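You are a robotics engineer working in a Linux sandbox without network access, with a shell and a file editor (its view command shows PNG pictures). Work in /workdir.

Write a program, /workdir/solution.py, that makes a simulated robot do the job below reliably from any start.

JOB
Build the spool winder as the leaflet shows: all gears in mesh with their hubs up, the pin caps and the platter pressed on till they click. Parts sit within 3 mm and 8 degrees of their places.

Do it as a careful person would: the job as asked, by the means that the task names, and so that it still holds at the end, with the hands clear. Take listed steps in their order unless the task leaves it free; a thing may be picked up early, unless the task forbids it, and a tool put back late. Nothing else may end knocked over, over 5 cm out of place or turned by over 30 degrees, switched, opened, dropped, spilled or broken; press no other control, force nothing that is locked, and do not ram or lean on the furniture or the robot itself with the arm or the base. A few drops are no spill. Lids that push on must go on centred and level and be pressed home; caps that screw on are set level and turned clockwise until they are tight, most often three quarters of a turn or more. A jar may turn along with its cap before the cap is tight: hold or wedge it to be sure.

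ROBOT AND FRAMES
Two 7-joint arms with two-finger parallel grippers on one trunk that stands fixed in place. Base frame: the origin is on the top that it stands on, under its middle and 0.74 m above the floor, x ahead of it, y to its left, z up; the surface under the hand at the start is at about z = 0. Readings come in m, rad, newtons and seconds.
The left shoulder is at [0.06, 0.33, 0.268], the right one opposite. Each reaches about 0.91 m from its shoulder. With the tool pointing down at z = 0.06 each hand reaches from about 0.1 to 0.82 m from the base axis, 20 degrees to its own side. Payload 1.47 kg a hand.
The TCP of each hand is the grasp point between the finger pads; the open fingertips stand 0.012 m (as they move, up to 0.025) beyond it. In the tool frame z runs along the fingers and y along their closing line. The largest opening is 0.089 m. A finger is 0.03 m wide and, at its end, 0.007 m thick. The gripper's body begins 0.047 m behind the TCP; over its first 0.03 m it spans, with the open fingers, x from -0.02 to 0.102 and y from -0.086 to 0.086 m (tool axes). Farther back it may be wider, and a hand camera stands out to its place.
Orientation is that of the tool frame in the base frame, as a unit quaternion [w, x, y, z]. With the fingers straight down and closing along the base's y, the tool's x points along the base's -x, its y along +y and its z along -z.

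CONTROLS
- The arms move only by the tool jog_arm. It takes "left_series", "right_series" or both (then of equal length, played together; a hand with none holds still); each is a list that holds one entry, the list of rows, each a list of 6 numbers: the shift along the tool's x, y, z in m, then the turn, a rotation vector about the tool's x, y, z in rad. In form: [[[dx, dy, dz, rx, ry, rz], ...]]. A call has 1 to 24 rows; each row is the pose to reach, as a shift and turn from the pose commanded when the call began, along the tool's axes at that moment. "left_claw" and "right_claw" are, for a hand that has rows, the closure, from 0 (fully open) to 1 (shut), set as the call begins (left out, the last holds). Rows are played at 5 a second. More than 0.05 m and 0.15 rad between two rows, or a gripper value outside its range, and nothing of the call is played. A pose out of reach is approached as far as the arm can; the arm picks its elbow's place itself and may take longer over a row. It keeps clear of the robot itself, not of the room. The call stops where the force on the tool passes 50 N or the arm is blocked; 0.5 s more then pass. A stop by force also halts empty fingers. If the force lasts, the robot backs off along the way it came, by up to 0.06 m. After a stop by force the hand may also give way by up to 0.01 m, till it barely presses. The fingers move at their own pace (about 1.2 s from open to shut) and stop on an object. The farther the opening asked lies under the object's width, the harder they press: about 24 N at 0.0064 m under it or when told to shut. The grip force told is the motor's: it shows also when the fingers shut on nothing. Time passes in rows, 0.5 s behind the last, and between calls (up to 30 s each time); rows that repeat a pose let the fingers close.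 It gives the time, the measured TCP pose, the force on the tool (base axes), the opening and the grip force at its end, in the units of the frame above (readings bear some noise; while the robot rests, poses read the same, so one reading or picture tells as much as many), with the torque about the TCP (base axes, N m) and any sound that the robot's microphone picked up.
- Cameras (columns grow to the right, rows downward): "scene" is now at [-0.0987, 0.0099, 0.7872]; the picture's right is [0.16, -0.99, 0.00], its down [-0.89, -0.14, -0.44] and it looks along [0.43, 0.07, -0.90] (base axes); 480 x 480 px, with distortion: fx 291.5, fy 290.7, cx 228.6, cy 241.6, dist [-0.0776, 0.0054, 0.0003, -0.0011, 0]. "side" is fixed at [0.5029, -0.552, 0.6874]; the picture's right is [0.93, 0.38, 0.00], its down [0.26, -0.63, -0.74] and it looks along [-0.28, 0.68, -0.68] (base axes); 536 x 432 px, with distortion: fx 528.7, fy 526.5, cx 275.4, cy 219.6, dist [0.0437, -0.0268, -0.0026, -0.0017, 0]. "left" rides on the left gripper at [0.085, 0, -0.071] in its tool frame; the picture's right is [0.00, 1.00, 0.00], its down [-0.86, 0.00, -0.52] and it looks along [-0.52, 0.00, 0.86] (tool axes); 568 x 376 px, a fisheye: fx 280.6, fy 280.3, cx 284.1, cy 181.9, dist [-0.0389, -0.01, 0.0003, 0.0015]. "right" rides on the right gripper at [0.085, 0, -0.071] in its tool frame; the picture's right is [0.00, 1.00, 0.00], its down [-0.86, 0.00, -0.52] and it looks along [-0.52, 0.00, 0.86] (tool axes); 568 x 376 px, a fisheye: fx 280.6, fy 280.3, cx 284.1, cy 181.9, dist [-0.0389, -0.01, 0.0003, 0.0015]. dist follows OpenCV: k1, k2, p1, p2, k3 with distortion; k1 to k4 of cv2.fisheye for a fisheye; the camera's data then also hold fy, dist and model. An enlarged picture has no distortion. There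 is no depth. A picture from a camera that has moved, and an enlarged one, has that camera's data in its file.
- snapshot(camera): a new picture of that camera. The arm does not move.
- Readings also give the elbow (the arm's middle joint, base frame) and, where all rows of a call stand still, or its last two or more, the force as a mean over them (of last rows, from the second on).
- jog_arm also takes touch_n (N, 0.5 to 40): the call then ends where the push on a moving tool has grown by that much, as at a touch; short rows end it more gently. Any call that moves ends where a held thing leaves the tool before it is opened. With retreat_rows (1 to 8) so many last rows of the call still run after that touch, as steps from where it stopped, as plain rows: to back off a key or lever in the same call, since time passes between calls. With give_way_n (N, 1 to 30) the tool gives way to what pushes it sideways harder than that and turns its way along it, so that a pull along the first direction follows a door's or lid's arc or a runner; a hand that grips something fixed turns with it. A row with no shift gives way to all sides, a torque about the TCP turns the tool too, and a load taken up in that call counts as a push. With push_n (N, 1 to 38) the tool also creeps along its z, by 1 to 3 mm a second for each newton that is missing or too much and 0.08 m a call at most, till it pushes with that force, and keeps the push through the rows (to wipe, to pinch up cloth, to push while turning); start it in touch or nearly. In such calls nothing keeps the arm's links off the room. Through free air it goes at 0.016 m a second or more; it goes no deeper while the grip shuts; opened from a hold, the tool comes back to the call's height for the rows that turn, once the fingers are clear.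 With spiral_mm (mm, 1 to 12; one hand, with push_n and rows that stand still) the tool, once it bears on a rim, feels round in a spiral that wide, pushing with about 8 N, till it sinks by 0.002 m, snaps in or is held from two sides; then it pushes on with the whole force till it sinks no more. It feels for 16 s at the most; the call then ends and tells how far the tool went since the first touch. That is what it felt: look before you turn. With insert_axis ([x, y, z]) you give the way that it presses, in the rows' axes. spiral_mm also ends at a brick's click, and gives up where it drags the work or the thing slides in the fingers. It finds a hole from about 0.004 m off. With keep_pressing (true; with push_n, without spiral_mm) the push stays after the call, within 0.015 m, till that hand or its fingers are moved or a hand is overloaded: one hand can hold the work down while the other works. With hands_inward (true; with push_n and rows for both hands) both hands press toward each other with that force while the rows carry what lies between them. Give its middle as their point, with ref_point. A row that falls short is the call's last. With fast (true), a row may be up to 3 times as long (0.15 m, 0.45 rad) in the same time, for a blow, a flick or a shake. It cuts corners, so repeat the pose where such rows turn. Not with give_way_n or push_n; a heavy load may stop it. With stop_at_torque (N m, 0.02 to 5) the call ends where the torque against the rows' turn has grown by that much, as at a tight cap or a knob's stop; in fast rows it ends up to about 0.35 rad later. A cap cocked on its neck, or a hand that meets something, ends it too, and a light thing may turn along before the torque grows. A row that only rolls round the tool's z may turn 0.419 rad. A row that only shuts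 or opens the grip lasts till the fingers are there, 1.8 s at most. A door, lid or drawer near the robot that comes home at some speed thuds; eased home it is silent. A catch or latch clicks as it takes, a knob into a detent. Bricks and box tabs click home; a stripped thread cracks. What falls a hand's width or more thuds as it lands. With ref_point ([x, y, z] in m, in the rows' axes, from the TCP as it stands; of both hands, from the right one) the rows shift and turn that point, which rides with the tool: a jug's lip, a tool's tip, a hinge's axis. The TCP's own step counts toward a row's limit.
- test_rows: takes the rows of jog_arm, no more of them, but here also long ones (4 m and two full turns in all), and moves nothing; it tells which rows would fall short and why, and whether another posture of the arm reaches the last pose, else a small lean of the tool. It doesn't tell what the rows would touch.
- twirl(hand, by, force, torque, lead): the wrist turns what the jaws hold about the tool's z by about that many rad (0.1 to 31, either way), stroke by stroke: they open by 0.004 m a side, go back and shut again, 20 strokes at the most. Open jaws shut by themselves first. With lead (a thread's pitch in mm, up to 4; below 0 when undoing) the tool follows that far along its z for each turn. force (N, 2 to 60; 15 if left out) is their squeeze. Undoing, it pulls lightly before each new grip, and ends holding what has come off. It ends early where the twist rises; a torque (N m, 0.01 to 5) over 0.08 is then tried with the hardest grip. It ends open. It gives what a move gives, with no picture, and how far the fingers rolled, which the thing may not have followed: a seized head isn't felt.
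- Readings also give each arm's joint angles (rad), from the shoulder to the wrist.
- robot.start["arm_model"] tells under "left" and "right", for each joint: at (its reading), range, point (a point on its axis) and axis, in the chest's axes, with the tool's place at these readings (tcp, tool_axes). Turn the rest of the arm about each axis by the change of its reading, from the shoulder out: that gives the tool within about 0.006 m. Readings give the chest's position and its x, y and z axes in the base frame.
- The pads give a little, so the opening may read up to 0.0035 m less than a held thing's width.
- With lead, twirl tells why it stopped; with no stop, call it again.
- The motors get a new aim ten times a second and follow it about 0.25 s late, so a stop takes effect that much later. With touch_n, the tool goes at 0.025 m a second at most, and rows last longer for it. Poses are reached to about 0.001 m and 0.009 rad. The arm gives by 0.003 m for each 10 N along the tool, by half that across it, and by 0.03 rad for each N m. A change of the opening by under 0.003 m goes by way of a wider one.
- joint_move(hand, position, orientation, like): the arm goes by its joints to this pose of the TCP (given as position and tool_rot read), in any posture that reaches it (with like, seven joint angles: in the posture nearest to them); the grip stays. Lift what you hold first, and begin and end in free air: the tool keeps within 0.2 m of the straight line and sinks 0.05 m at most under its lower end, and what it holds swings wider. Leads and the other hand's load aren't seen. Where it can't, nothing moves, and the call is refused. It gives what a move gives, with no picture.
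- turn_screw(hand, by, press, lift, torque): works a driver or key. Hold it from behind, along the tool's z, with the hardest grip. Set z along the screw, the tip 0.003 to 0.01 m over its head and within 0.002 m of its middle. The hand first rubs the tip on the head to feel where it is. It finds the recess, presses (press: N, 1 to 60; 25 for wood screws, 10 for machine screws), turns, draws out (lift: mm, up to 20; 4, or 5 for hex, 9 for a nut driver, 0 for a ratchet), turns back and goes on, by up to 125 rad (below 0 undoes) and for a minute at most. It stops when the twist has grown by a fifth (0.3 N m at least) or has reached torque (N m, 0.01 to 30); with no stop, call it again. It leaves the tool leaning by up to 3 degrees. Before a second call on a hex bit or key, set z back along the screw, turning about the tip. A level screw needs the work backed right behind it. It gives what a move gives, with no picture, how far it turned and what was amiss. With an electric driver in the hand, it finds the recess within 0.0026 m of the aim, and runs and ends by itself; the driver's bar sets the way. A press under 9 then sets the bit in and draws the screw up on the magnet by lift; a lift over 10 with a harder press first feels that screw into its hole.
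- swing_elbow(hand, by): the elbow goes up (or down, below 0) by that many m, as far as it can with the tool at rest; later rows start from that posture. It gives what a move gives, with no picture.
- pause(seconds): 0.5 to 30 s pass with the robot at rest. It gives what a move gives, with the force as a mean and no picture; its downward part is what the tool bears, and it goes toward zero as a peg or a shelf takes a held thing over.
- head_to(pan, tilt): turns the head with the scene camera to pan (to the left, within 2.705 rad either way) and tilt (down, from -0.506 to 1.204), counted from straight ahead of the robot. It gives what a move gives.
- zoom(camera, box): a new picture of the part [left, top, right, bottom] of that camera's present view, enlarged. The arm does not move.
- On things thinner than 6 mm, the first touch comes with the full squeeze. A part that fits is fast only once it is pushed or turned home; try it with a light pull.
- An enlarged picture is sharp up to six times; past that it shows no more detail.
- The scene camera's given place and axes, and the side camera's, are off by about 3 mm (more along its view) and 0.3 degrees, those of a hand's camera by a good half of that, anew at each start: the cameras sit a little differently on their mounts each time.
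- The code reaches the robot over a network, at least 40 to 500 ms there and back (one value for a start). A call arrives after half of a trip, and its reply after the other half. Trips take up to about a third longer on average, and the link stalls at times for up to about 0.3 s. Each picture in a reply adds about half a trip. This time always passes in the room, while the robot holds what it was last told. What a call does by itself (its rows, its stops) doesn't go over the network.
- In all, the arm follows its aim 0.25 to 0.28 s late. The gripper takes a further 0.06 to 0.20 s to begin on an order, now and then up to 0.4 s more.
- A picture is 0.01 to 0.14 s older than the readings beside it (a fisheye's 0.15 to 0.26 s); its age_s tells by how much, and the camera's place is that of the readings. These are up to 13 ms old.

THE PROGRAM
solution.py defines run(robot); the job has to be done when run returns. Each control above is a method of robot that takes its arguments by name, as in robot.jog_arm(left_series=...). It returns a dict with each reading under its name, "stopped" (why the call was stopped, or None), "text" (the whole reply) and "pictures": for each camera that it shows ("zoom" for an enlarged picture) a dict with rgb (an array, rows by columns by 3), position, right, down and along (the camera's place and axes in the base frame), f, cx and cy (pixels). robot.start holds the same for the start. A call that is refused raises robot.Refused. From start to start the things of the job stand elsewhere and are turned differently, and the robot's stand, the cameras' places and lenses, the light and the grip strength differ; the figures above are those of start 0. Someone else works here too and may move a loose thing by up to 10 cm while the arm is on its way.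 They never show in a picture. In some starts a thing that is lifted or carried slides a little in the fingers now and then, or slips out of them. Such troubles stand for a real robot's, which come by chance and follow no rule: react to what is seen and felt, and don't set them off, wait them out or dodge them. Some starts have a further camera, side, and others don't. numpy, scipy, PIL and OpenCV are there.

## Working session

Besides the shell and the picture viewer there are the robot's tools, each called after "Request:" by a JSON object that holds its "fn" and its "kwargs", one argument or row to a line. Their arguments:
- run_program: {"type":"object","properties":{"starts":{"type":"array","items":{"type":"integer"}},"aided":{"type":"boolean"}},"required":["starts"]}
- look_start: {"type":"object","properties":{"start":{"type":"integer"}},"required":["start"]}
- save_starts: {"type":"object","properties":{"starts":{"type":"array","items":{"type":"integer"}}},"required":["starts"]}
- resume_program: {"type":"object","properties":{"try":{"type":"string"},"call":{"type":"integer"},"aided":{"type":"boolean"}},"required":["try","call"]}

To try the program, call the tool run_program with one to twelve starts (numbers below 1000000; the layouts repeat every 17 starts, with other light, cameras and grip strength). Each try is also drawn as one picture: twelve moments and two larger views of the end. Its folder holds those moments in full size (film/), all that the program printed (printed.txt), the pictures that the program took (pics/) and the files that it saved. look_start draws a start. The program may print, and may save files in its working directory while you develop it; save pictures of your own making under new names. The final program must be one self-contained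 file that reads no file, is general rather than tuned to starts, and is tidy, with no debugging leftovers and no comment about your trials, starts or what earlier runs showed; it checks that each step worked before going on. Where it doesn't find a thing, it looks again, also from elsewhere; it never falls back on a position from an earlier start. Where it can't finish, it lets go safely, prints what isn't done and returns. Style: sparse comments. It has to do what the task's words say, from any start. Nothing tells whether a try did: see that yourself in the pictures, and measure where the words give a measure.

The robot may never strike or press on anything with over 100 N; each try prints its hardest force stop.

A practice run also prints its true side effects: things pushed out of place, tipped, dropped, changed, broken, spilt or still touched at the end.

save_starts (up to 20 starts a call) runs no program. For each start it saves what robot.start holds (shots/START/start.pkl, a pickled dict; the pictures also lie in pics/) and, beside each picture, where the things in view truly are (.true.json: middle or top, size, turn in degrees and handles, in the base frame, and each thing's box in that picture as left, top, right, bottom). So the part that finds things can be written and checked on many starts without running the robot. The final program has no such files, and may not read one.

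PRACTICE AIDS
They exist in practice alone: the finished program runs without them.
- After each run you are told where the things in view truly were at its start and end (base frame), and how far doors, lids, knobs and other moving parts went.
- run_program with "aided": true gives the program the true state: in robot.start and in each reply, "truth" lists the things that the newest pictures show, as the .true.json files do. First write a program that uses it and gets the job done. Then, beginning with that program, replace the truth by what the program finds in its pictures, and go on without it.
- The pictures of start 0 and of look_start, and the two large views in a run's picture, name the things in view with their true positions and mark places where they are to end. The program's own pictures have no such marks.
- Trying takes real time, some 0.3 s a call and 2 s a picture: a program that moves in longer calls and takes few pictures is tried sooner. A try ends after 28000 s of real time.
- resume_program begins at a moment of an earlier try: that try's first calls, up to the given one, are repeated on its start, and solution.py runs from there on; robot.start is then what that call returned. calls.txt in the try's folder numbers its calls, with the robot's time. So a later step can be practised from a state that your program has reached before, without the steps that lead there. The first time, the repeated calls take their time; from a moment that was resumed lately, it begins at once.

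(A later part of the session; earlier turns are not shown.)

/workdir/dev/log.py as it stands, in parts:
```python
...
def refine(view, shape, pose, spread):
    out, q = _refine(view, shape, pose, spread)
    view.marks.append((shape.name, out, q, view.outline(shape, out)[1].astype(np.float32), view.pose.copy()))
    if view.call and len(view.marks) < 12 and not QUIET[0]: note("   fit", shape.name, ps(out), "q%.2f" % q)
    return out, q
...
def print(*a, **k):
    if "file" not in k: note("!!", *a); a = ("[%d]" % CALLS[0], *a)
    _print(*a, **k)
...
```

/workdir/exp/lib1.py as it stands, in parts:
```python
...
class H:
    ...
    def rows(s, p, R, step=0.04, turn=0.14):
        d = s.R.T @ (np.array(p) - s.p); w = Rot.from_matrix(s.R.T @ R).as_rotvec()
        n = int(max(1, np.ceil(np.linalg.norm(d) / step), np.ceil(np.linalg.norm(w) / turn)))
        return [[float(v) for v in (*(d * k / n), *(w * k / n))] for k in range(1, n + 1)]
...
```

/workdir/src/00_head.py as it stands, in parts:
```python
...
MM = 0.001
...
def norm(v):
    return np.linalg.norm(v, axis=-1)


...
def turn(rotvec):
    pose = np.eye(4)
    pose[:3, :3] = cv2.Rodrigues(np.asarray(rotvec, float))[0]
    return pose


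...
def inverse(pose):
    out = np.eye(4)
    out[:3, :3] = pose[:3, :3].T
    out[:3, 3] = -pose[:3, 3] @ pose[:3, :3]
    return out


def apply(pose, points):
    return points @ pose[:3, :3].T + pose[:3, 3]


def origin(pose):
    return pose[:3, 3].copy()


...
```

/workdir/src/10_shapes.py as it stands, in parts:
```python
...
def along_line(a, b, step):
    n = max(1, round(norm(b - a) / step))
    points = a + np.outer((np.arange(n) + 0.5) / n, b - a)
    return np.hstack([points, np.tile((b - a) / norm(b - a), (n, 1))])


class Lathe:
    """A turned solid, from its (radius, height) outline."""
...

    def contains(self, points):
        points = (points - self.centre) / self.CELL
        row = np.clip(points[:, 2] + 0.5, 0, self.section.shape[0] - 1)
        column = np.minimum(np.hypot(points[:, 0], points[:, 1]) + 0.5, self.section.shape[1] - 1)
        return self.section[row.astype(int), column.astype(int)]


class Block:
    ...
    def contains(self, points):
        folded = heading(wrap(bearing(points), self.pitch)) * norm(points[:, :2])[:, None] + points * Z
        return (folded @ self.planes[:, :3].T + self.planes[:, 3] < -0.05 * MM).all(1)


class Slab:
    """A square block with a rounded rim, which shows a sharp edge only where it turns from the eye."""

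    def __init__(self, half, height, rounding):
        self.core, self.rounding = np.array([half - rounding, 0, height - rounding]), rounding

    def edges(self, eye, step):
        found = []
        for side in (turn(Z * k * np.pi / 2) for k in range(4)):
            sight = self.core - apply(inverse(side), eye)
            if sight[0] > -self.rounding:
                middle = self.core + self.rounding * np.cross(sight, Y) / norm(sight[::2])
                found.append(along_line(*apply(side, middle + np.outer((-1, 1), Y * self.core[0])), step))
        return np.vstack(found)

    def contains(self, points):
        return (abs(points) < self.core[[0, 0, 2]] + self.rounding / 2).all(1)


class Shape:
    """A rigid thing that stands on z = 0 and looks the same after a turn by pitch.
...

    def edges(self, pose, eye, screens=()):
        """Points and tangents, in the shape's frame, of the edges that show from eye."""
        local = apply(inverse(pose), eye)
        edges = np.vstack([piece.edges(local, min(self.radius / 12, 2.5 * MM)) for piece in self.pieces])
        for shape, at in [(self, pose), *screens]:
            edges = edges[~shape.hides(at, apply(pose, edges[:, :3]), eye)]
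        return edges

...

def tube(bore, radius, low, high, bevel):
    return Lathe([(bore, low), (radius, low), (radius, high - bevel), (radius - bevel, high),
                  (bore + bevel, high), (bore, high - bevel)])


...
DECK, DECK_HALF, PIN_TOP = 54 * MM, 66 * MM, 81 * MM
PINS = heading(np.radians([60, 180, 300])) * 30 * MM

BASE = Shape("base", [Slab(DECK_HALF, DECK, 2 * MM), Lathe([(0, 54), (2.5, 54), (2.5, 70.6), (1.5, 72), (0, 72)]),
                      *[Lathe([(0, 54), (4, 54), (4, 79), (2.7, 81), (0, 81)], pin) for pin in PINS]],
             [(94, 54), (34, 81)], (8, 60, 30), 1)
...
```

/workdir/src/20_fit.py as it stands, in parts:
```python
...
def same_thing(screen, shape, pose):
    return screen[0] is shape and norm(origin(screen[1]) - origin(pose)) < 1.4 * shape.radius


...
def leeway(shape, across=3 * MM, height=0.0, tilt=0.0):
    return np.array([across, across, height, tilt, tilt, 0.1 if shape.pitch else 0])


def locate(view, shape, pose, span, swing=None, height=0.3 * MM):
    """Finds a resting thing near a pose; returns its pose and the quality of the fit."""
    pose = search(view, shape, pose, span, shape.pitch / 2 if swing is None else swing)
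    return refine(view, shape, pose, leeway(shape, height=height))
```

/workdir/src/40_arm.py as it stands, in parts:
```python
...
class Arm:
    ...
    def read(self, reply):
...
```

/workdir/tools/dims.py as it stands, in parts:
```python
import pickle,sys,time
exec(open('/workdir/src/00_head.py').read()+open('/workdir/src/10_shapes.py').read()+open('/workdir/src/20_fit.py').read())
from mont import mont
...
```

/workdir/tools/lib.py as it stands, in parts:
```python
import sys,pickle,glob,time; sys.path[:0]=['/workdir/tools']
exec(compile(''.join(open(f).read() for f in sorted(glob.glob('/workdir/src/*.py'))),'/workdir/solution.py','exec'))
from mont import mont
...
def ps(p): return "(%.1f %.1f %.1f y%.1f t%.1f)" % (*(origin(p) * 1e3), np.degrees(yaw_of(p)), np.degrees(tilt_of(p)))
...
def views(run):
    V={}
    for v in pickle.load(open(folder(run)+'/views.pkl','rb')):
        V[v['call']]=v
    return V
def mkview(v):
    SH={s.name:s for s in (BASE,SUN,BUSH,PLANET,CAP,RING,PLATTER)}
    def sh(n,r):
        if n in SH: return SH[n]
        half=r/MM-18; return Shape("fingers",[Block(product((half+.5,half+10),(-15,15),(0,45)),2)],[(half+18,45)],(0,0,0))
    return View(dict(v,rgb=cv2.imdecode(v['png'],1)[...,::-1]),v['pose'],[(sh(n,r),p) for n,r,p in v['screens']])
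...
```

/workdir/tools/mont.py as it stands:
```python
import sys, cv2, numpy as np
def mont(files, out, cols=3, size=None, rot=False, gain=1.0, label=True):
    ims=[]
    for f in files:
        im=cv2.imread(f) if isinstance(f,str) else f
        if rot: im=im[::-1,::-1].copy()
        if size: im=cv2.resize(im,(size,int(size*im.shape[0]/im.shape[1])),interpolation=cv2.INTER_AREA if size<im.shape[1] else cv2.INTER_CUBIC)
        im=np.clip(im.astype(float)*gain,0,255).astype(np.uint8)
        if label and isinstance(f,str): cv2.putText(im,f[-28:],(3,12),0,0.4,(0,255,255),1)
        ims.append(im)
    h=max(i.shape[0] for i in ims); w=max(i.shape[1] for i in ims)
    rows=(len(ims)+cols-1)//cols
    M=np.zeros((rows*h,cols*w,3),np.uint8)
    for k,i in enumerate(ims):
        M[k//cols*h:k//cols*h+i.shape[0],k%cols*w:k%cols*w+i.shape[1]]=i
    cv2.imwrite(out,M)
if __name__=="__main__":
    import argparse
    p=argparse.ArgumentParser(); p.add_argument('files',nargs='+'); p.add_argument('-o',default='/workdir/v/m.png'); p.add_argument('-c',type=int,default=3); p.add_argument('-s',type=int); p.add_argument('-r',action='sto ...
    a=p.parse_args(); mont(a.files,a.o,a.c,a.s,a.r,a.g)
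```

```bash
cd /workdir && cat runs/021_start35/res.txt | sed -E 's/ +/ /g'
```

```text
l -0.0 0.15 1 ok ex-212 [-0. -1.3 0. 3. 0. 1.5] [-0.7 -1.8 1. 3.2 1. 1.8] [-1. -1.6 0.6 2.9 0.6 1.9] [ 0.5 -1. 0.5]
l -0.0 0.15 3 ok ex-212 [-0. -1.3 -0. 3. -0. 1.5] [-0.7 -1.8 1. 3.2 1. 1.8] [-1. -1.7 0.6 2.9 0.6 1.9] [ 0.1 -0.5 -0.9]
l -0.0 0.15 8 ok ex-212 [-0. -1.3 -0. 3. 0. 1.5] [-0.7 -1.8 1. 3.2 1. 1.8] [-1. -1.6 0.6 2.9 0.6 1.9] [-0.3 0.5 1.1]
l -0.0 0.19 1 ok ex-177 [-0. -1.1 -0. 2.9 0. 1.3] [-0. -1. 0. 3.1 0. 1. ] [-0. -1.1 0. 2.9 0. 1.3] [-0.8 0.4 -1.4]
l -0.0 0.19 3 ok ex-177 [-0. -1.1 -0. 2.9 0. 1.3] [-0. -1. -0. 3.1 -0. 1. ] [-0. -1.1 -0. 2.9 -0. 1.3] [-0.8 -1.2 -0.3]
l -0.0 0.19 8 ok ex-177 [-0. -1.1 -0. 2.9 -0. 1.3] [-0. -1. -0. 3.1 -0. 1. ] [-0. -1.1 -0. 2.9 -0. 1.3] [ 0.7 -1.3 0.4]
l -0.7 0.15 1 ok ex-148 [-0.7 -1.3 -0. 3. -0. 1.5] [-1.4 -1.8 1. 3.2 1. 1.8] [-1.7 -1.7 0.6 2.9 0.6 1.9] [-1. 0.1 0.1]
l -0.7 0.15 3 ok ex-148 [-0.7 -1.3 -0. 3. -0. 1.5] [-1.4 -1.8 1. 3.2 1. 1.8] [-1.7 -1.6 0.6 2.9 0.6 1.9] [-0.1 -0.3 0.6]
l -0.7 0.15 8 ok ex-148 [-0.7 -1.3 -0. 3. -0. 1.5] [-1.4 -1.8 1. 3.2 1. 1.8] [-1.7 -1.7 0.6 2.9 0.6 1.9] [0.3 0.4 0.7]
l -0.7 0.19 1 ok ex-121 [-0.7 -1.1 -0. 2.9 -0. 1.3] [-0.7 -1. -0. 3.1 -0. 1. ] [-0.7 -1.1 -0. 2.9 -0. 1.3] [0.5 0. 0.5]
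l -0.7 0.19 3 ok ex-121 [-0.7 -1.1 -0. 2.9 -0. 1.3] [-0.7 -1. -0. 3.1 -0. 1. ] [-0.7 -1.1 -0. 2.9 -0. 1.3] [-0.8 -1.5 -0.6]
l -0.7 0.19 8 ok ex-121 [-0.7 -1.1 -0. 2.9 -0. 1.3] [-0.7 -1. -0. 3.1 -0. 1. ] [-0.7 -1.1 -0. 2.9 -0. 1.3] [-1. 0.5 -0.4]
l -1.3 0.15 1 ok ex-13 [-1.3 -1.3 -0. 3. -0. 1.5] [-2. -1.8 1. 3.2 1. 1.8] [-2.3 -1.7 0.6 2.9 0.6 1.9] [-0.4 0.3 1.2]
l -1.3 0.15 3 ok ex-13 [-1.3 -1.3 -0. 3. -0. 1.5] [-2. -1.8 1. 3.2 1. 1.8] [-2.3 -1.7 0.6 2.9 0.6 1.9] [-1.4 -0.4 0.3]
l -1.3 0.15 8 ok ex-13 [-1.3 -1.3 -0. 3. -0. 1.5] [-2. -1.8 1. 3.2 1. 1.8] [-2.3 -1.7 0.6 2.9 0.6 1.9] [-0.5 0.3 0.5]
l -1.3 0.19 1 ok ex-3 [-1.3 -1.1 -0. 2.9 -0. 1.3] [-1.3 -1. -0. 3.1 -0. 1. ] [-1.3 -1.1 -0. 2.9 -0. 1.3] [ 0.8 -0. 0.1]
l -1.3 0.19 3 ok ex-3 [-1.3 -1.1 -0. 2.9 -0. 1.3] [-1.3 -1. -0. 3.1 -0. 1. ] [-1.3 -1.1 -0. 2.9 -0. 1.3] [ 0.3 -1.3 0.7]
l -1.3 0.19 8 ok ex-3 [-1.3 -1.1 -0. 2.9 -0. 1.3] [-1.3 -1. -0. 3.1 -0. 1. ] [-1.3 -1.1 -0. 2.9 -0. 1.3] [-0. 0.2 -0.3]
r 0.0 0.15 1 ok ex-212 [-0. -1.3 0. 3. 0. 1.5] [ 0.7 -1.8 -1. 3.2 -1. 1.8] [ 1. -1.6 -0.6 2.9 -0.6 1.9] [-0.5 0.4 0.7]
r 0.0 0.15 3 ok ex-212 [ 0. -1.3 -0. 3. -0. 1.5] [ 0.7 -1.8 -1. 3.2 -1. 1.8] [ 1. -1.7 -0.6 2.9 -0.6 1.9] [-1. -0.2 0.7]
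r 0.0 0.15 8 ok ex-212 [ 0. -1.3 -0. 3. -0. 1.5] [ 0.7 -1.8 -0.9 3.2 -0.9 1.7] [ 1. -1.6 -0.6 2.9 -0.6 1.8] [0.1 0.1 1.3]
r 0.0 0.19 1 ok ex-177 [-0. -1.1 0. 2.9 0. 1.3] [ 0. -1. 0. 3.1 0. 1. ] [ 0. -1.1 0. 2.9 0. 1.3] [0. 1.3 0.5]
r 0.0 0.19 3 ok ex-177 [-0. -1.1 0. 2.9 0. 1.3] [-0. -1. 0. 3.1 0. 1. ] [-0. -1.1 0. 2.9 0. 1.3] [ 0.4 -1. -0.5]
r 0.0 0.19 8 ok ex-177 [-0. -1.1 0. 2.9 0. 1.3] [ 0. -1. 0. 3.1 0. 1. ] [-0. -1.1 0. 2.9 0. 1.3] [-0.3 0.9 -0.4]
r 0.7 0.15 1 ok ex-148 [ 0.7 -1.3 0. 3. 0. 1.5] [ 1.4 -1.8 -1. 3.2 -1. 1.8] [ 1.7 -1.7 -0.6 2.9 -0.6 1.9] [-0.1 0.4 0.9]
r 0.7 0.15 3 ok ex-148 [ 0.7 -1.3 0. 3. 0. 1.5] [ 1.4 -1.8 -1. 3.2 -1. 1.8] [ 1.7 -1.7 -0.6 2.9 -0.6 1.9] [-0.8 0.4 0.1]
r 0.7 0.15 8 ok ex-148 [ 0.7 -1.3 0. 3. 0. 1.5] [ 1.4 -1.8 -1. 3.2 -1. 1.8] [ 1.7 -1.7 -0.6 2.9 -0.6 1.9] [-1.7 -0.3 -0.1]
r 0.7 0.19 1 ok ex-121 [ 0.7 -1.1 0. 2.9 0. 1.3] [ 0.7 -1. 0. 3.1 0. 1. ] [ 0.7 -1.1 0. 2.9 0. 1.3] [ 0.2 0.1 -0.1]
r 0.7 0.19 3 ok ex-121 [ 0.7 -1.1 0. 2.9 0. 1.3] [ 0.7 -1. 0. 3.1 0. 1. ] [ 0.7 -1.1 0. 2.9 0. 1.3] [-0. 0.4 0.5]
r 0.7 0.19 8 ok ex-121 [ 0.7 -1.1 0. 2.9 0. 1.3] [ 0.7 -1. 0. 3.1 0. 1. ] [ 0.7 -1.1 0. 2.9 0. 1.3] [ 0.1 -0.2 -0.2]
r 1.3 0.15 1 ok ex-13 [ 1.3 -1.3 0. 3. 0. 1.5] [ 2.1 -1.8 -1. 3.2 -1. 1.8] [ 2.3 -1.7 -0.6 2.9 -0.6 1.9] [-1.1 -0.3 -1. ]
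r 1.3 0.15 3 ok ex-13 [ 1.3 -1.3 0. 3. 0. 1.5] [ 2. -1.8 -1. 3.2 -1. 1.8] [ 2.3 -1.7 -0.6 2.9 -0.6 1.9] [ 0.5 0.3 -0.1]
r 1.3 0.15 8 ok ex-13 [ 1.3 -1.3 0. 3. 0. 1.5] [ 2. -1.8 -1. 3.2 -1. 1.8] [ 2.3 -1.7 -0.6 2.9 -0.6 1.9] [-0.5 0.1 0.1]
r 1.3 0.19 1 ok ex-3 [ 1.3 -1.1 0. 2.9 0. 1.3] [ 1.3 -1. 0. 3.1 0. 1. ] [ 1.3 -1.1 0. 2.9 0. 1.3] [ 0.1 -0.1 0.4]
r 1.3 0.19 3 ok ex-3 [ 1.3 -1.1 0. 2.9 0. 1.3] [ 1.3 -1. 0. 3.1 0. 1. ] [ 1.3 -1.1 0. 2.9 0. 1.3] [1. 0.1 0.7]
r 1.3 0.19 8 ok ex-3 [ 1.3 -1.1 0. 2.9 0. 1.3] [ 1.3 -1. 0. 3.1 0. 1. ] [ 1.3 -1.1 0. 2.9 0. 1.3] [ 0.6 -0.9 1.1]
```

```bash
cd /workdir
python3 - <<'EOF'
import re
def sub(p,a,b):
    s=open('/workdir/src/'+p).read(); assert s.count(a)==1,(p,a,s.count(a)); open('/workdir/src/'+p,'w').write(s.replace(a,b))
def between(p,a,b,new):
    s=open('/workdir/src/'+p).read(); i=s.index(a); j=s.index(b,i); open('/workdir/src/'+p,'w').write(s[:i]+new+s[j:])
open('/workdir/tools/ed.py','w').write('''import glob
def path(p): return glob.glob('/workdir/src/%s*.py'%p)[0] if p[0].isdigit() else '/workdir/'+p
def sub(p,a,b):
    s=open(path(p)).read(); assert s.count(a)==1,(p,a,s.count(a)); open(path(p),'w').write(s.replace(a,b))
def between(p,a,b,new):
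    s=open(path(p)).read(); i=s.index(a); j=s.index(b,i+1) if b else len(s); open(path(p),'w').write(s[:i]+new+s[j:])
''')
between('10_shapes.py','class Slab:','    def contains(self, points):\n        return (abs(points) < self.core','''class Slab:
    """A square block with rounded edges; skirts are the heights down to which its four sides reach."""

    def __init__(self, half, height, skirts, rounding):
        self.half, self.height, self.skirts, self.rounding = half, height, skirts, rounding

    def edges(self, eye, step):
        found, inner = [], self.half - self.rounding
        for k, skirt in enumerate(self.skirts):
            side = turn(Z * k * np.pi / 2)
            seen_from = apply(inverse(side), eye)
            core = X * inner + Z * (self.height - self.rounding if seen_from[0] < self.half else skirt + self.rounding)
            sight = core - seen_from
            middle = core + self.rounding * np.cross(sight, Y) / norm(sight[::2])
            found.append(along_line(*apply(side, middle + np.outer((-1, 1), Y * inner)), step))
        return np.vstack(found)

''')
sub('10_shapes.py','return (abs(points) < self.core[[0, 0, 2]] + self.rounding / 2).all(1)','return (abs(points) + self.rounding / 2 < (self.half, self.half, self.height)).all(1)')
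between('10_shapes.py','BASE = Shape(','SUN = ','''BASE = Shape("base", [Slab(DECK_HALF, DECK, MM * np.array([24, 2, 48, 2]), 2 * MM),
                      Lathe([(0, 54), (2.5, 54), (2.5, 70.6), (1.5, 72), (0, 72)]),
                      *[Lathe([(0, 54), (4, 54), (4, 79), (2.7, 81), (0, 81)], pin) for pin in PINS]],
             [(94, 54), (34, 81)], (8, 60, 30), 1)
''')
EOF
cat > /tmp/basefit.py <<'EOF'
import sys; sys.path[:0]=['/workdir/tools']
from lib import *
ims=[]
for r in sys.argv[1:]:
    print(r); rows=[]
    for c,v in views(r).items():
        m=[m for m in v['marks'] if m[0]=='base']
        if len(m)!=2: continue
        V=mkview(v); V.pose=m[-1][4]; old=m[-1][1]
        new,q=locate(V,BASE,old,3*MM,.04,2*MM); z=new[2,3]; new[2,3]=0; new,q=refine(V,BASE,new,leeway(BASE))
        sun=[k for k in v['marks'] if k[0]=='sun gear' and k[2]>.3]
        e=apply(inverse(old),origin(V.pose)); out=np.abs(e[:2]).max()>.066
        rows.append((c,out,*(origin(new)-origin(old))[:2]*1e3,z*1e3,m[-1][2],q,*((norm((origin(sun[0][1])-origin(p))[:2])*1e3 for p in (old,new)) if sun else (np.nan,np.nan))))
        if np.hypot(*rows[-1][2:4])>.4: print(c,ps(old),ps(new),np.array(rows[-1][4:]))
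    R=np.array(rows); print('mean',np.nanmean(R,0)[2:],'sd',np.nanstd(R,0)[2:5],'minq',R[:,6].min())
EOF
python3 /tmp/basefit.py 19s35 19s36 19s37 19s42
```

```text
19s35
55 (376.7 391.8 0.0 y-85.1 t0.0) (376.2 391.8 0.0 y-85.2 t0.0) [-0.25  0.6   0.59   nan   nan]
58 (376.7 392.2 0.0 y-85.0 t0.0) (376.1 392.1 0.0 y-85.2 t0.0) [-0.13  0.55  0.56   nan   nan]
77 (378.0 392.8 0.0 y-85.1 t0.0) (377.3 392.8 0.0 y-85.1 t0.0) [-0.19  0.68  0.69  1.    0.34]
84 (378.2 393.1 0.0 y-84.9 t0.0) (377.6 393.0 0.0 y-84.9 t0.0) [-0.71  0.7   0.63  0.31  0.97]
151 (381.7 391.3 0.0 y-85.0 t0.0) (381.3 391.3 0.0 y-84.9 t0.0) [0.83 0.64 0.72 0.66 0.46]
160 (378.5 393.1 0.0 y-84.8 t0.0) (380.1 393.3 0.0 y-85.0 t0.0) [0.28 0.72 0.58 0.28 1.5 ]
163 (379.0 392.9 0.0 y-84.8 t0.0) (378.4 392.8 0.0 y-84.8 t0.0) [-0.09  0.83  0.84   nan   nan]
170 (378.4 393.2 0.0 y-84.8 t0.0) (377.9 393.2 0.0 y-84.8 t0.0) [-0.46  0.7   0.68  0.18  0.59]
244 (378.7 392.5 0.0 y-84.8 t0.0) (378.3 392.5 0.0 y-84.8 t0.0) [-0.17  0.8   0.77  0.19  0.56]
247 (379.3 392.5 0.0 y-84.8 t0.0) (378.6 392.4 0.0 y-84.8 t0.0) [-0.31  0.83  0.81  0.84  1.62]
257 (378.4 393.0 0.0 y-84.8 t0.0) (377.9 392.9 0.0 y-84.9 t0.0) [-0.15  0.79  0.8   0.52  1.1 ]
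374 (378.8 392.2 0.0 y-84.9 t0.0) (378.3 392.2 0.0 y-85.0 t0.0) [-0.11  0.8   0.8   0.38  0.55]
390 (379.6 392.8 0.0 y-84.8 t0.0) (378.9 392.8 0.0 y-85.0 t0.0) [-0.33  0.82  0.81  0.06  0.58]
393 (381.1 392.7 0.0 y-84.9 t0.0) (378.6 392.6 0.0 y-85.0 t0.0) [0.02 0.85 0.92  nan  nan]
mean [-0.23  0.   -0.13  0.76  0.75  0.4   0.54] sd [0.52 0.06 0.32] minq 0.5594584924284243
19s36
33 (286.1 172.6 0.0 y92.1 t0.0) (285.4 172.6 0.0 y92.1 t0.0) [-0.25  0.58  0.53   nan   nan]
36 (286.1 172.5 0.0 y92.0 t0.0) (285.5 172.5 0.0 y92.1 t0.0) [-0.07  0.59  0.59   nan   nan]
43 (286.6 172.7 0.0 y92.2 t0.0) (286.2 172.7 0.0 y92.2 t0.0) [-0.49  0.62  0.59  0.39  0.4 ]
71 (286.1 172.5 0.0 y92.3 t0.0) (285.3 172.5 0.0 y92.2 t0.0) [-0.19  0.64  0.59  0.32  0.86]
74 (286.3 172.3 0.0 y92.2 t0.0) (287.2 172.3 0.0 y92.2 t0.0) [0.16 0.66 0.57 1.92 2.84]
142 (285.9 172.9 0.0 y92.2 t0.0) (285.0 173.0 0.0 y92.1 t0.0) [-0.05  0.73  0.68  0.32  1.1 ]
145 (286.6 173.3 0.0 y92.1 t0.0) (287.5 173.3 0.0 y92.1 t0.0) [0.18 0.7  0.7  1.76 2.24]
151 (286.8 173.1 0.0 y92.1 t0.0) (285.1 173.0 0.0 y92.1 t0.0) [-0.36  0.75  0.7    nan   nan]
158 (285.9 173.2 0.0 y92.2 t0.0) (285.2 173.3 0.0 y92.0 t0.0) [0.06 0.71 0.66 0.5  1.04]
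217 (285.6 172.9 0.0 y92.3 t0.0) (284.9 172.9 0.0 y92.2 t0.0) [0.15 0.76 0.7  0.67 1.27]
220 (286.1 172.6 0.0 y92.3 t0.0) (285.0 172.6 0.0 y92.2 t0.0) [-0.24  0.81  0.74  1.09  1.15]
231 (286.3 173.0 0.0 y92.5 t0.0) (285.4 173.1 0.0 y92.3 t0.0) [-0.09  0.84  0.72  0.4   1.21]
268 (285.6 171.3 0.0 y92.4 t0.0) (284.1 171.3 0.0 y92.3 t0.0) [-0.5   0.89  0.71   nan   nan]
271 (286.5 171.7 0.0 y92.3 t0.0) (285.2 171.7 0.0 y92.2 t0.0) [-0.19  0.76  0.71  0.79  2.05]
278 (286.6 171.2 0.0 y92.4 t0.0) (285.2 171.2 0.0 y92.2 t0.0) [0.32 0.77 0.7  0.28 1.57]
292 (290.4 172.3 0.0 y92.0 t0.0) (288.5 172.1 0.0 y92.2 t0.0) [0.24 0.89 0.86 0.61 2.12]
301 (290.9 172.0 0.0 y92.6 t0.0) (288.7 172.1 0.0 y92.3 t0.0) [-0.05  0.82  0.81   nan   nan]
mean [-0.41 -0.01 -0.09  0.75  0.72  0.54  0.81] sd [0.69 0.07 0.2 ] minq 0.5330899253201054
19s37
60 (146.6 -92.7 0.0 y81.5 t0.0) (146.0 -92.6 0.0 y81.6 t0.0) [-0.67  0.52  0.52   nan   nan]
66 (146.7 -92.9 0.0 y81.5 t0.0) (145.7 -92.8 0.0 y81.5 t0.0) [-1.    0.48  0.49   nan   nan]
72 (146.6 -93.0 0.0 y81.5 t0.0) (145.7 -92.9 0.0 y81.5 t0.0) [-0.93  0.5   0.5    nan   nan]
93 (142.9 -93.4 0.0 y81.0 t0.0) (143.1 -94.4 0.0 y82.0 t0.0) [-0.12  0.51  0.54  0.24  0.96]
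302 (144.6 -94.1 0.0 y81.9 t0.0) (144.2 -94.0 0.0 y81.9 t0.0) [-0.11  0.78  0.81  0.22  0.64]
305 (146.1 -94.3 0.0 y81.9 t0.0) (144.1 -94.1 0.0 y82.0 t0.0) [-0.05  0.85  0.87   nan   nan]
mean [-0.14  0.04 -0.11  0.72  0.72  0.37  0.41] sd [0.4  0.21 0.38] minq 0.4933775731930653
19s42
255 (229.4 366.9 0.0 y120.2 t0.0) (228.8 366.6 0.0 y120.2 t0.0) [-0.29  0.65  0.77   nan   nan]
266 (229.1 365.8 0.0 y120.3 t0.0) (228.9 366.2 0.0 y120.1 t0.0) [0.68 0.64 0.69 0.48 0.3 ]
489 (227.1 368.1 0.0 y120.2 t0.0) (227.4 367.7 0.0 y120.2 t0.0) [0.5  0.89 0.84  nan  nan]
523 (228.3 369.3 0.0 y120.3 t0.0) (229.5 367.1 0.0 y120.2 t0.0) [0.21 0.78 0.82  nan  nan]
548 (228.4 369.1 0.0 y120.2 t0.0) (229.5 367.2 0.0 y120.2 t0.0) [0.23 0.82 0.84  nan  nan]
551 (228.5 369.2 0.0 y120.1 t0.0) (229.8 367.0 0.0 y120.2 t0.0) [0.46 0.78 0.76 1.85 0.67]
mean [ 0.04 -0.15  0.2   0.74  0.74  0.38  0.33] sd [0.35 0.56 0.21] minq 0.6301763326153603
```

```bash
cd /workdir && python3 - <<'EOF'
import sys; sys.path[:0]=['/workdir/tools']
from ed import *
between('10','class Slab:','    def contains(self, points):\n        return (abs(points) +','''class Slab:
    """A square block with a rounded rim, which shows a sharp edge only where it turns from the eye."""

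    def __init__(self, half, height, rounding):
        self.core, self.rounding = np.array([half - rounding, 0, height - rounding]), rounding

    def edges(self, eye, step):
        found = []
        for side in (turn(Z * k * np.pi / 2) for k in range(4)):
            sight = self.core - apply(inverse(side), eye)
            if sight[0] > -self.rounding:
                middle = self.core + self.rounding * np.cross(sight, Y) / norm(sight[::2])
                found.append(along_line(*apply(side, middle + np.outer((-1, 1), Y * self.core[0])), step))
        return np.vstack(found)

''')
sub('10','return (abs(points) + self.rounding / 2 < (self.half, self.half, self.height)).all(1)','return (abs(points) < self.core[[0, 0, 2]] + self.rounding / 2).all(1)')
sub('10','''[Slab(DECK_HALF, DECK, MM * np.array([24, 2, 48, 2]), 2 * MM),
                      Lathe''','[Slab(DECK_HALF, DECK, 2 * MM), Lathe')
sub('10','''    def edges(self, pose, eye, screens=()):
        """Points''','''    def members(self, pose):
        return [(self, pose)]

    def edges(self, pose, eye, screens=()):
        """Points''')
sub('10','''def tube(''','''class Assembly(Shape):
    """A shape together with the (shape, pose) of the things that are fitted to it."""

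    def __init__(self, carrier, fitted):
        vars(self).update(vars(carrier))
        self.parts = [(carrier, np.eye(4)), *fitted]

    def members(self, pose):
        return [(shape, pose @ at) for shape, at in self.parts]

    def edges(self, pose, eye, screens=()):
        found, members = [], self.members(pose)
        for k, (shape, at) in enumerate(self.parts):
            edges = shape.edges(pose @ at, eye, [*screens, *members[:k], *members[k + 1:]])[::2 if k else 1]
            found.append(np.hstack([apply(at, edges[:, :3]), edges[:, 3:] @ at[:3, :3].T]))
        return np.vstack(found)


def tube(''')
sub('20','''    return screen[0] is shape and norm(origin(screen[1]) - origin(pose)) < 1.4 * shape.radius''','''    return any(screen[0] is kind and norm(origin(screen[1] - at)) < 1.4 * kind.radius for kind, at in shape.members(pose))''')
EOF
cat > /tmp/basefit.py <<'EOF'
import sys; sys.path[:0]=['/workdir/tools']
from lib import *
ims=[]
def one(r):
    rows=[];t=time.time();txt=[r]
    for c,v in views(r).items():
        m=[m for m in v['marks'] if m[0]=='base']
        if len(m)!=2: continue
        V=mkview(v); V.pose=m[-1][4].copy(); old=m[-1][1]
        b0=[p for s,p in V.screens if s is BASE][0]; k=[s is BASE for s,p in V.screens].index(True)
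        A=Assembly(BASE,[(s,inverse(b0)@p) for s,p in V.screens[:k] if p[2,3]>.04])
        new,q=locate(V,A,b0,6*MM,.04,2*MM); z=new[2,3]; new[2,3]=0; new,q=refine(V,A,new,leeway(BASE))
        rows.append((c,*origin(old)[:2]*1e3,*origin(new)[:2]*1e3,z*1e3,m[-1][2],q))
    R=np.array(rows)
    for k in (1,3,2,4): txt.append(' '.join('%3.0f'%(10*x) for x in R[:,k]-np.median(R[:,(k-1)%2+1])))
    txt.append('z sd %.2f minq %.2f meanq %.2f t %.1f'%(R[:,5].std(),R[:,7].min(),R[:,7].mean(),(time.time()-t)/len(R)))
    return '\n'.join(txt)
from multiprocessing import Pool
for t in Pool(2).imap(one,sys.argv[1:]): print(t)
EOF
OMP_NUM_THREADS=1 python3 /tmp/basefit.py 19s35 19s36 19s37 19s42
```

```text
19s35
-18 -18 -11  -8  -5  -2 -11 -13 -15   8   9  32  -0   5  -1  15  14  10  12   7  -7  -7 -11   2   9  -0  -6   6   6   6   0  -4   0  -9  -6  -8 -10   3   2  11  26   1
-18 -18 -11  -7  -5  -2 -11 -13 -15   7   7  24  -1   6   1  16  14  11  12   8  -7  -7 -12   0   9  -6  -6   6   6   6   1  -3   3  -8  -4  -7  -1   5   4   9   8  26
 -6  -3   2   4   4   6 -13 -13 -15  -8 -15 -11   6   4   8   2   2  -4  -2  -1   2   2  -1   1   1   6   7  -1  -5  -5   4   0   1  -5  -5  -7   3  -2  -1   4   3  -0
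 -6  -3   3   4   4   7 -11 -13 -12  -8 -15  -8   7   5   8   3   2  -4  -2  -1   1   2  -1   1   1   6   7  -1  -5  -5   3   0  -0  -6  -4  -7   2  -3  -1   2  -0   2
z sd 0.33 minq 0.39 meanq 0.52 t 1.3
19s36
-12 -12  -6   4   2   2 -12 -10 -11   8   5   8  -5  -3  -1 -13  -6  -4 -14   3   3   3   2   2   1   2 -17 -11 -10  11  13  12 -16  -8  -7   9  32  37
-12 -12  -8   4   2   2 -11 -10 -11   8   5   8  -5  -3  -1 -15 -10  -7 -13   3   4   3   3   2   0   2 -14 -12  -7  11  14  13 -13  -3  -6  19  18  37
  1  -0   1 -35 -36 -36  -1  -3  -2  29  25  19 -37 -34 -31   4   7   5   7  25  23  22  21 -35 -37 -35   3   0   5  28  32  31 -12  -9 -14  -4  -3  -6
  1  -0   2 -35 -35 -36  -1  -3  -3  29  25  19 -37 -34 -31   4   7   6  -1  25  23  22  21 -35 -37 -35   4   1   5  28  32  31 -12  -8 -13  -8  -4  -3
z sd 0.29 minq 0.33 meanq 0.52 t 1.3
19s37
 17  16  17  16  20 -18 -21  -5   1  -1   4  -3  -8  -8   2  -1   2 -10  -6 -10   1   3  -0   2   0   2  -5  -7  -7   4   9   5   4  -3  -4  -3  11  -3
 17  16  17  16  20 -16 -21  -7   1  -1   4  -4  -9  -8   1  -2   3 -10  -6 -10   1   3  -0   1   0   2  -6  -7  -7   5   9   6   3  -3  -5  -3  -3  21
  2   7   4   4  -3  -8   0  -1 -16 -13 -21  11   6  11  -5  -5  -8   9   4   4 -20 -19 -22  11  11  11  -0   3   1 -25 -19 -25   5   6   6  -7  -9  -6
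  2   7   4   4  -3  -8  -0  -1 -16 -13 -20  12   7  11  -5  -4  -8   9   6   4 -21 -19 -22   9  10  11  -2   3   0 -24 -18 -25   1   3   5  -8  -8 -12
z sd 0.33 minq 0.37 meanq 0.49 t 1.2
19s42
-15  -8 -14 -11  -5 -11  -0   1   7   5  -8  -5  -4  -4  10   7   9  11   5  -5  -5  -5  -2   3   3  13  10   8   3  -1   2 -12  -4  -8  11  -1  12   0   2  13
-15  -9 -14 -11  -5 -11  -1   1   7   4  -8  -5  -4  -3   6   7   9  11   5  -5  -4  -4  -2   6   4  13  10   8   3  -0   3  -7  -2  -6  11  10   5  12  12   1
  5  11   8  12  12   8  -1   8   3   0 -10 -12 -10 -18  -1 -12   1  -1  -2  -6  -8 -10 -11  -4  -5   3  11   7  -8  -7  -8  10   7   7  -2  23   1  20  21  -0
  5  11   8  11  12   8  -1   8   3  -0 -10 -12 -10 -18  -5  -7  -0  -1  -4  -6  -9 -10 -11  -2  -3   2  10   8  -8  -6  -7   6   6   4   1   3  18  17   3  20
z sd 0.28 minq 0.29 meanq 0.49 t 1.3
```

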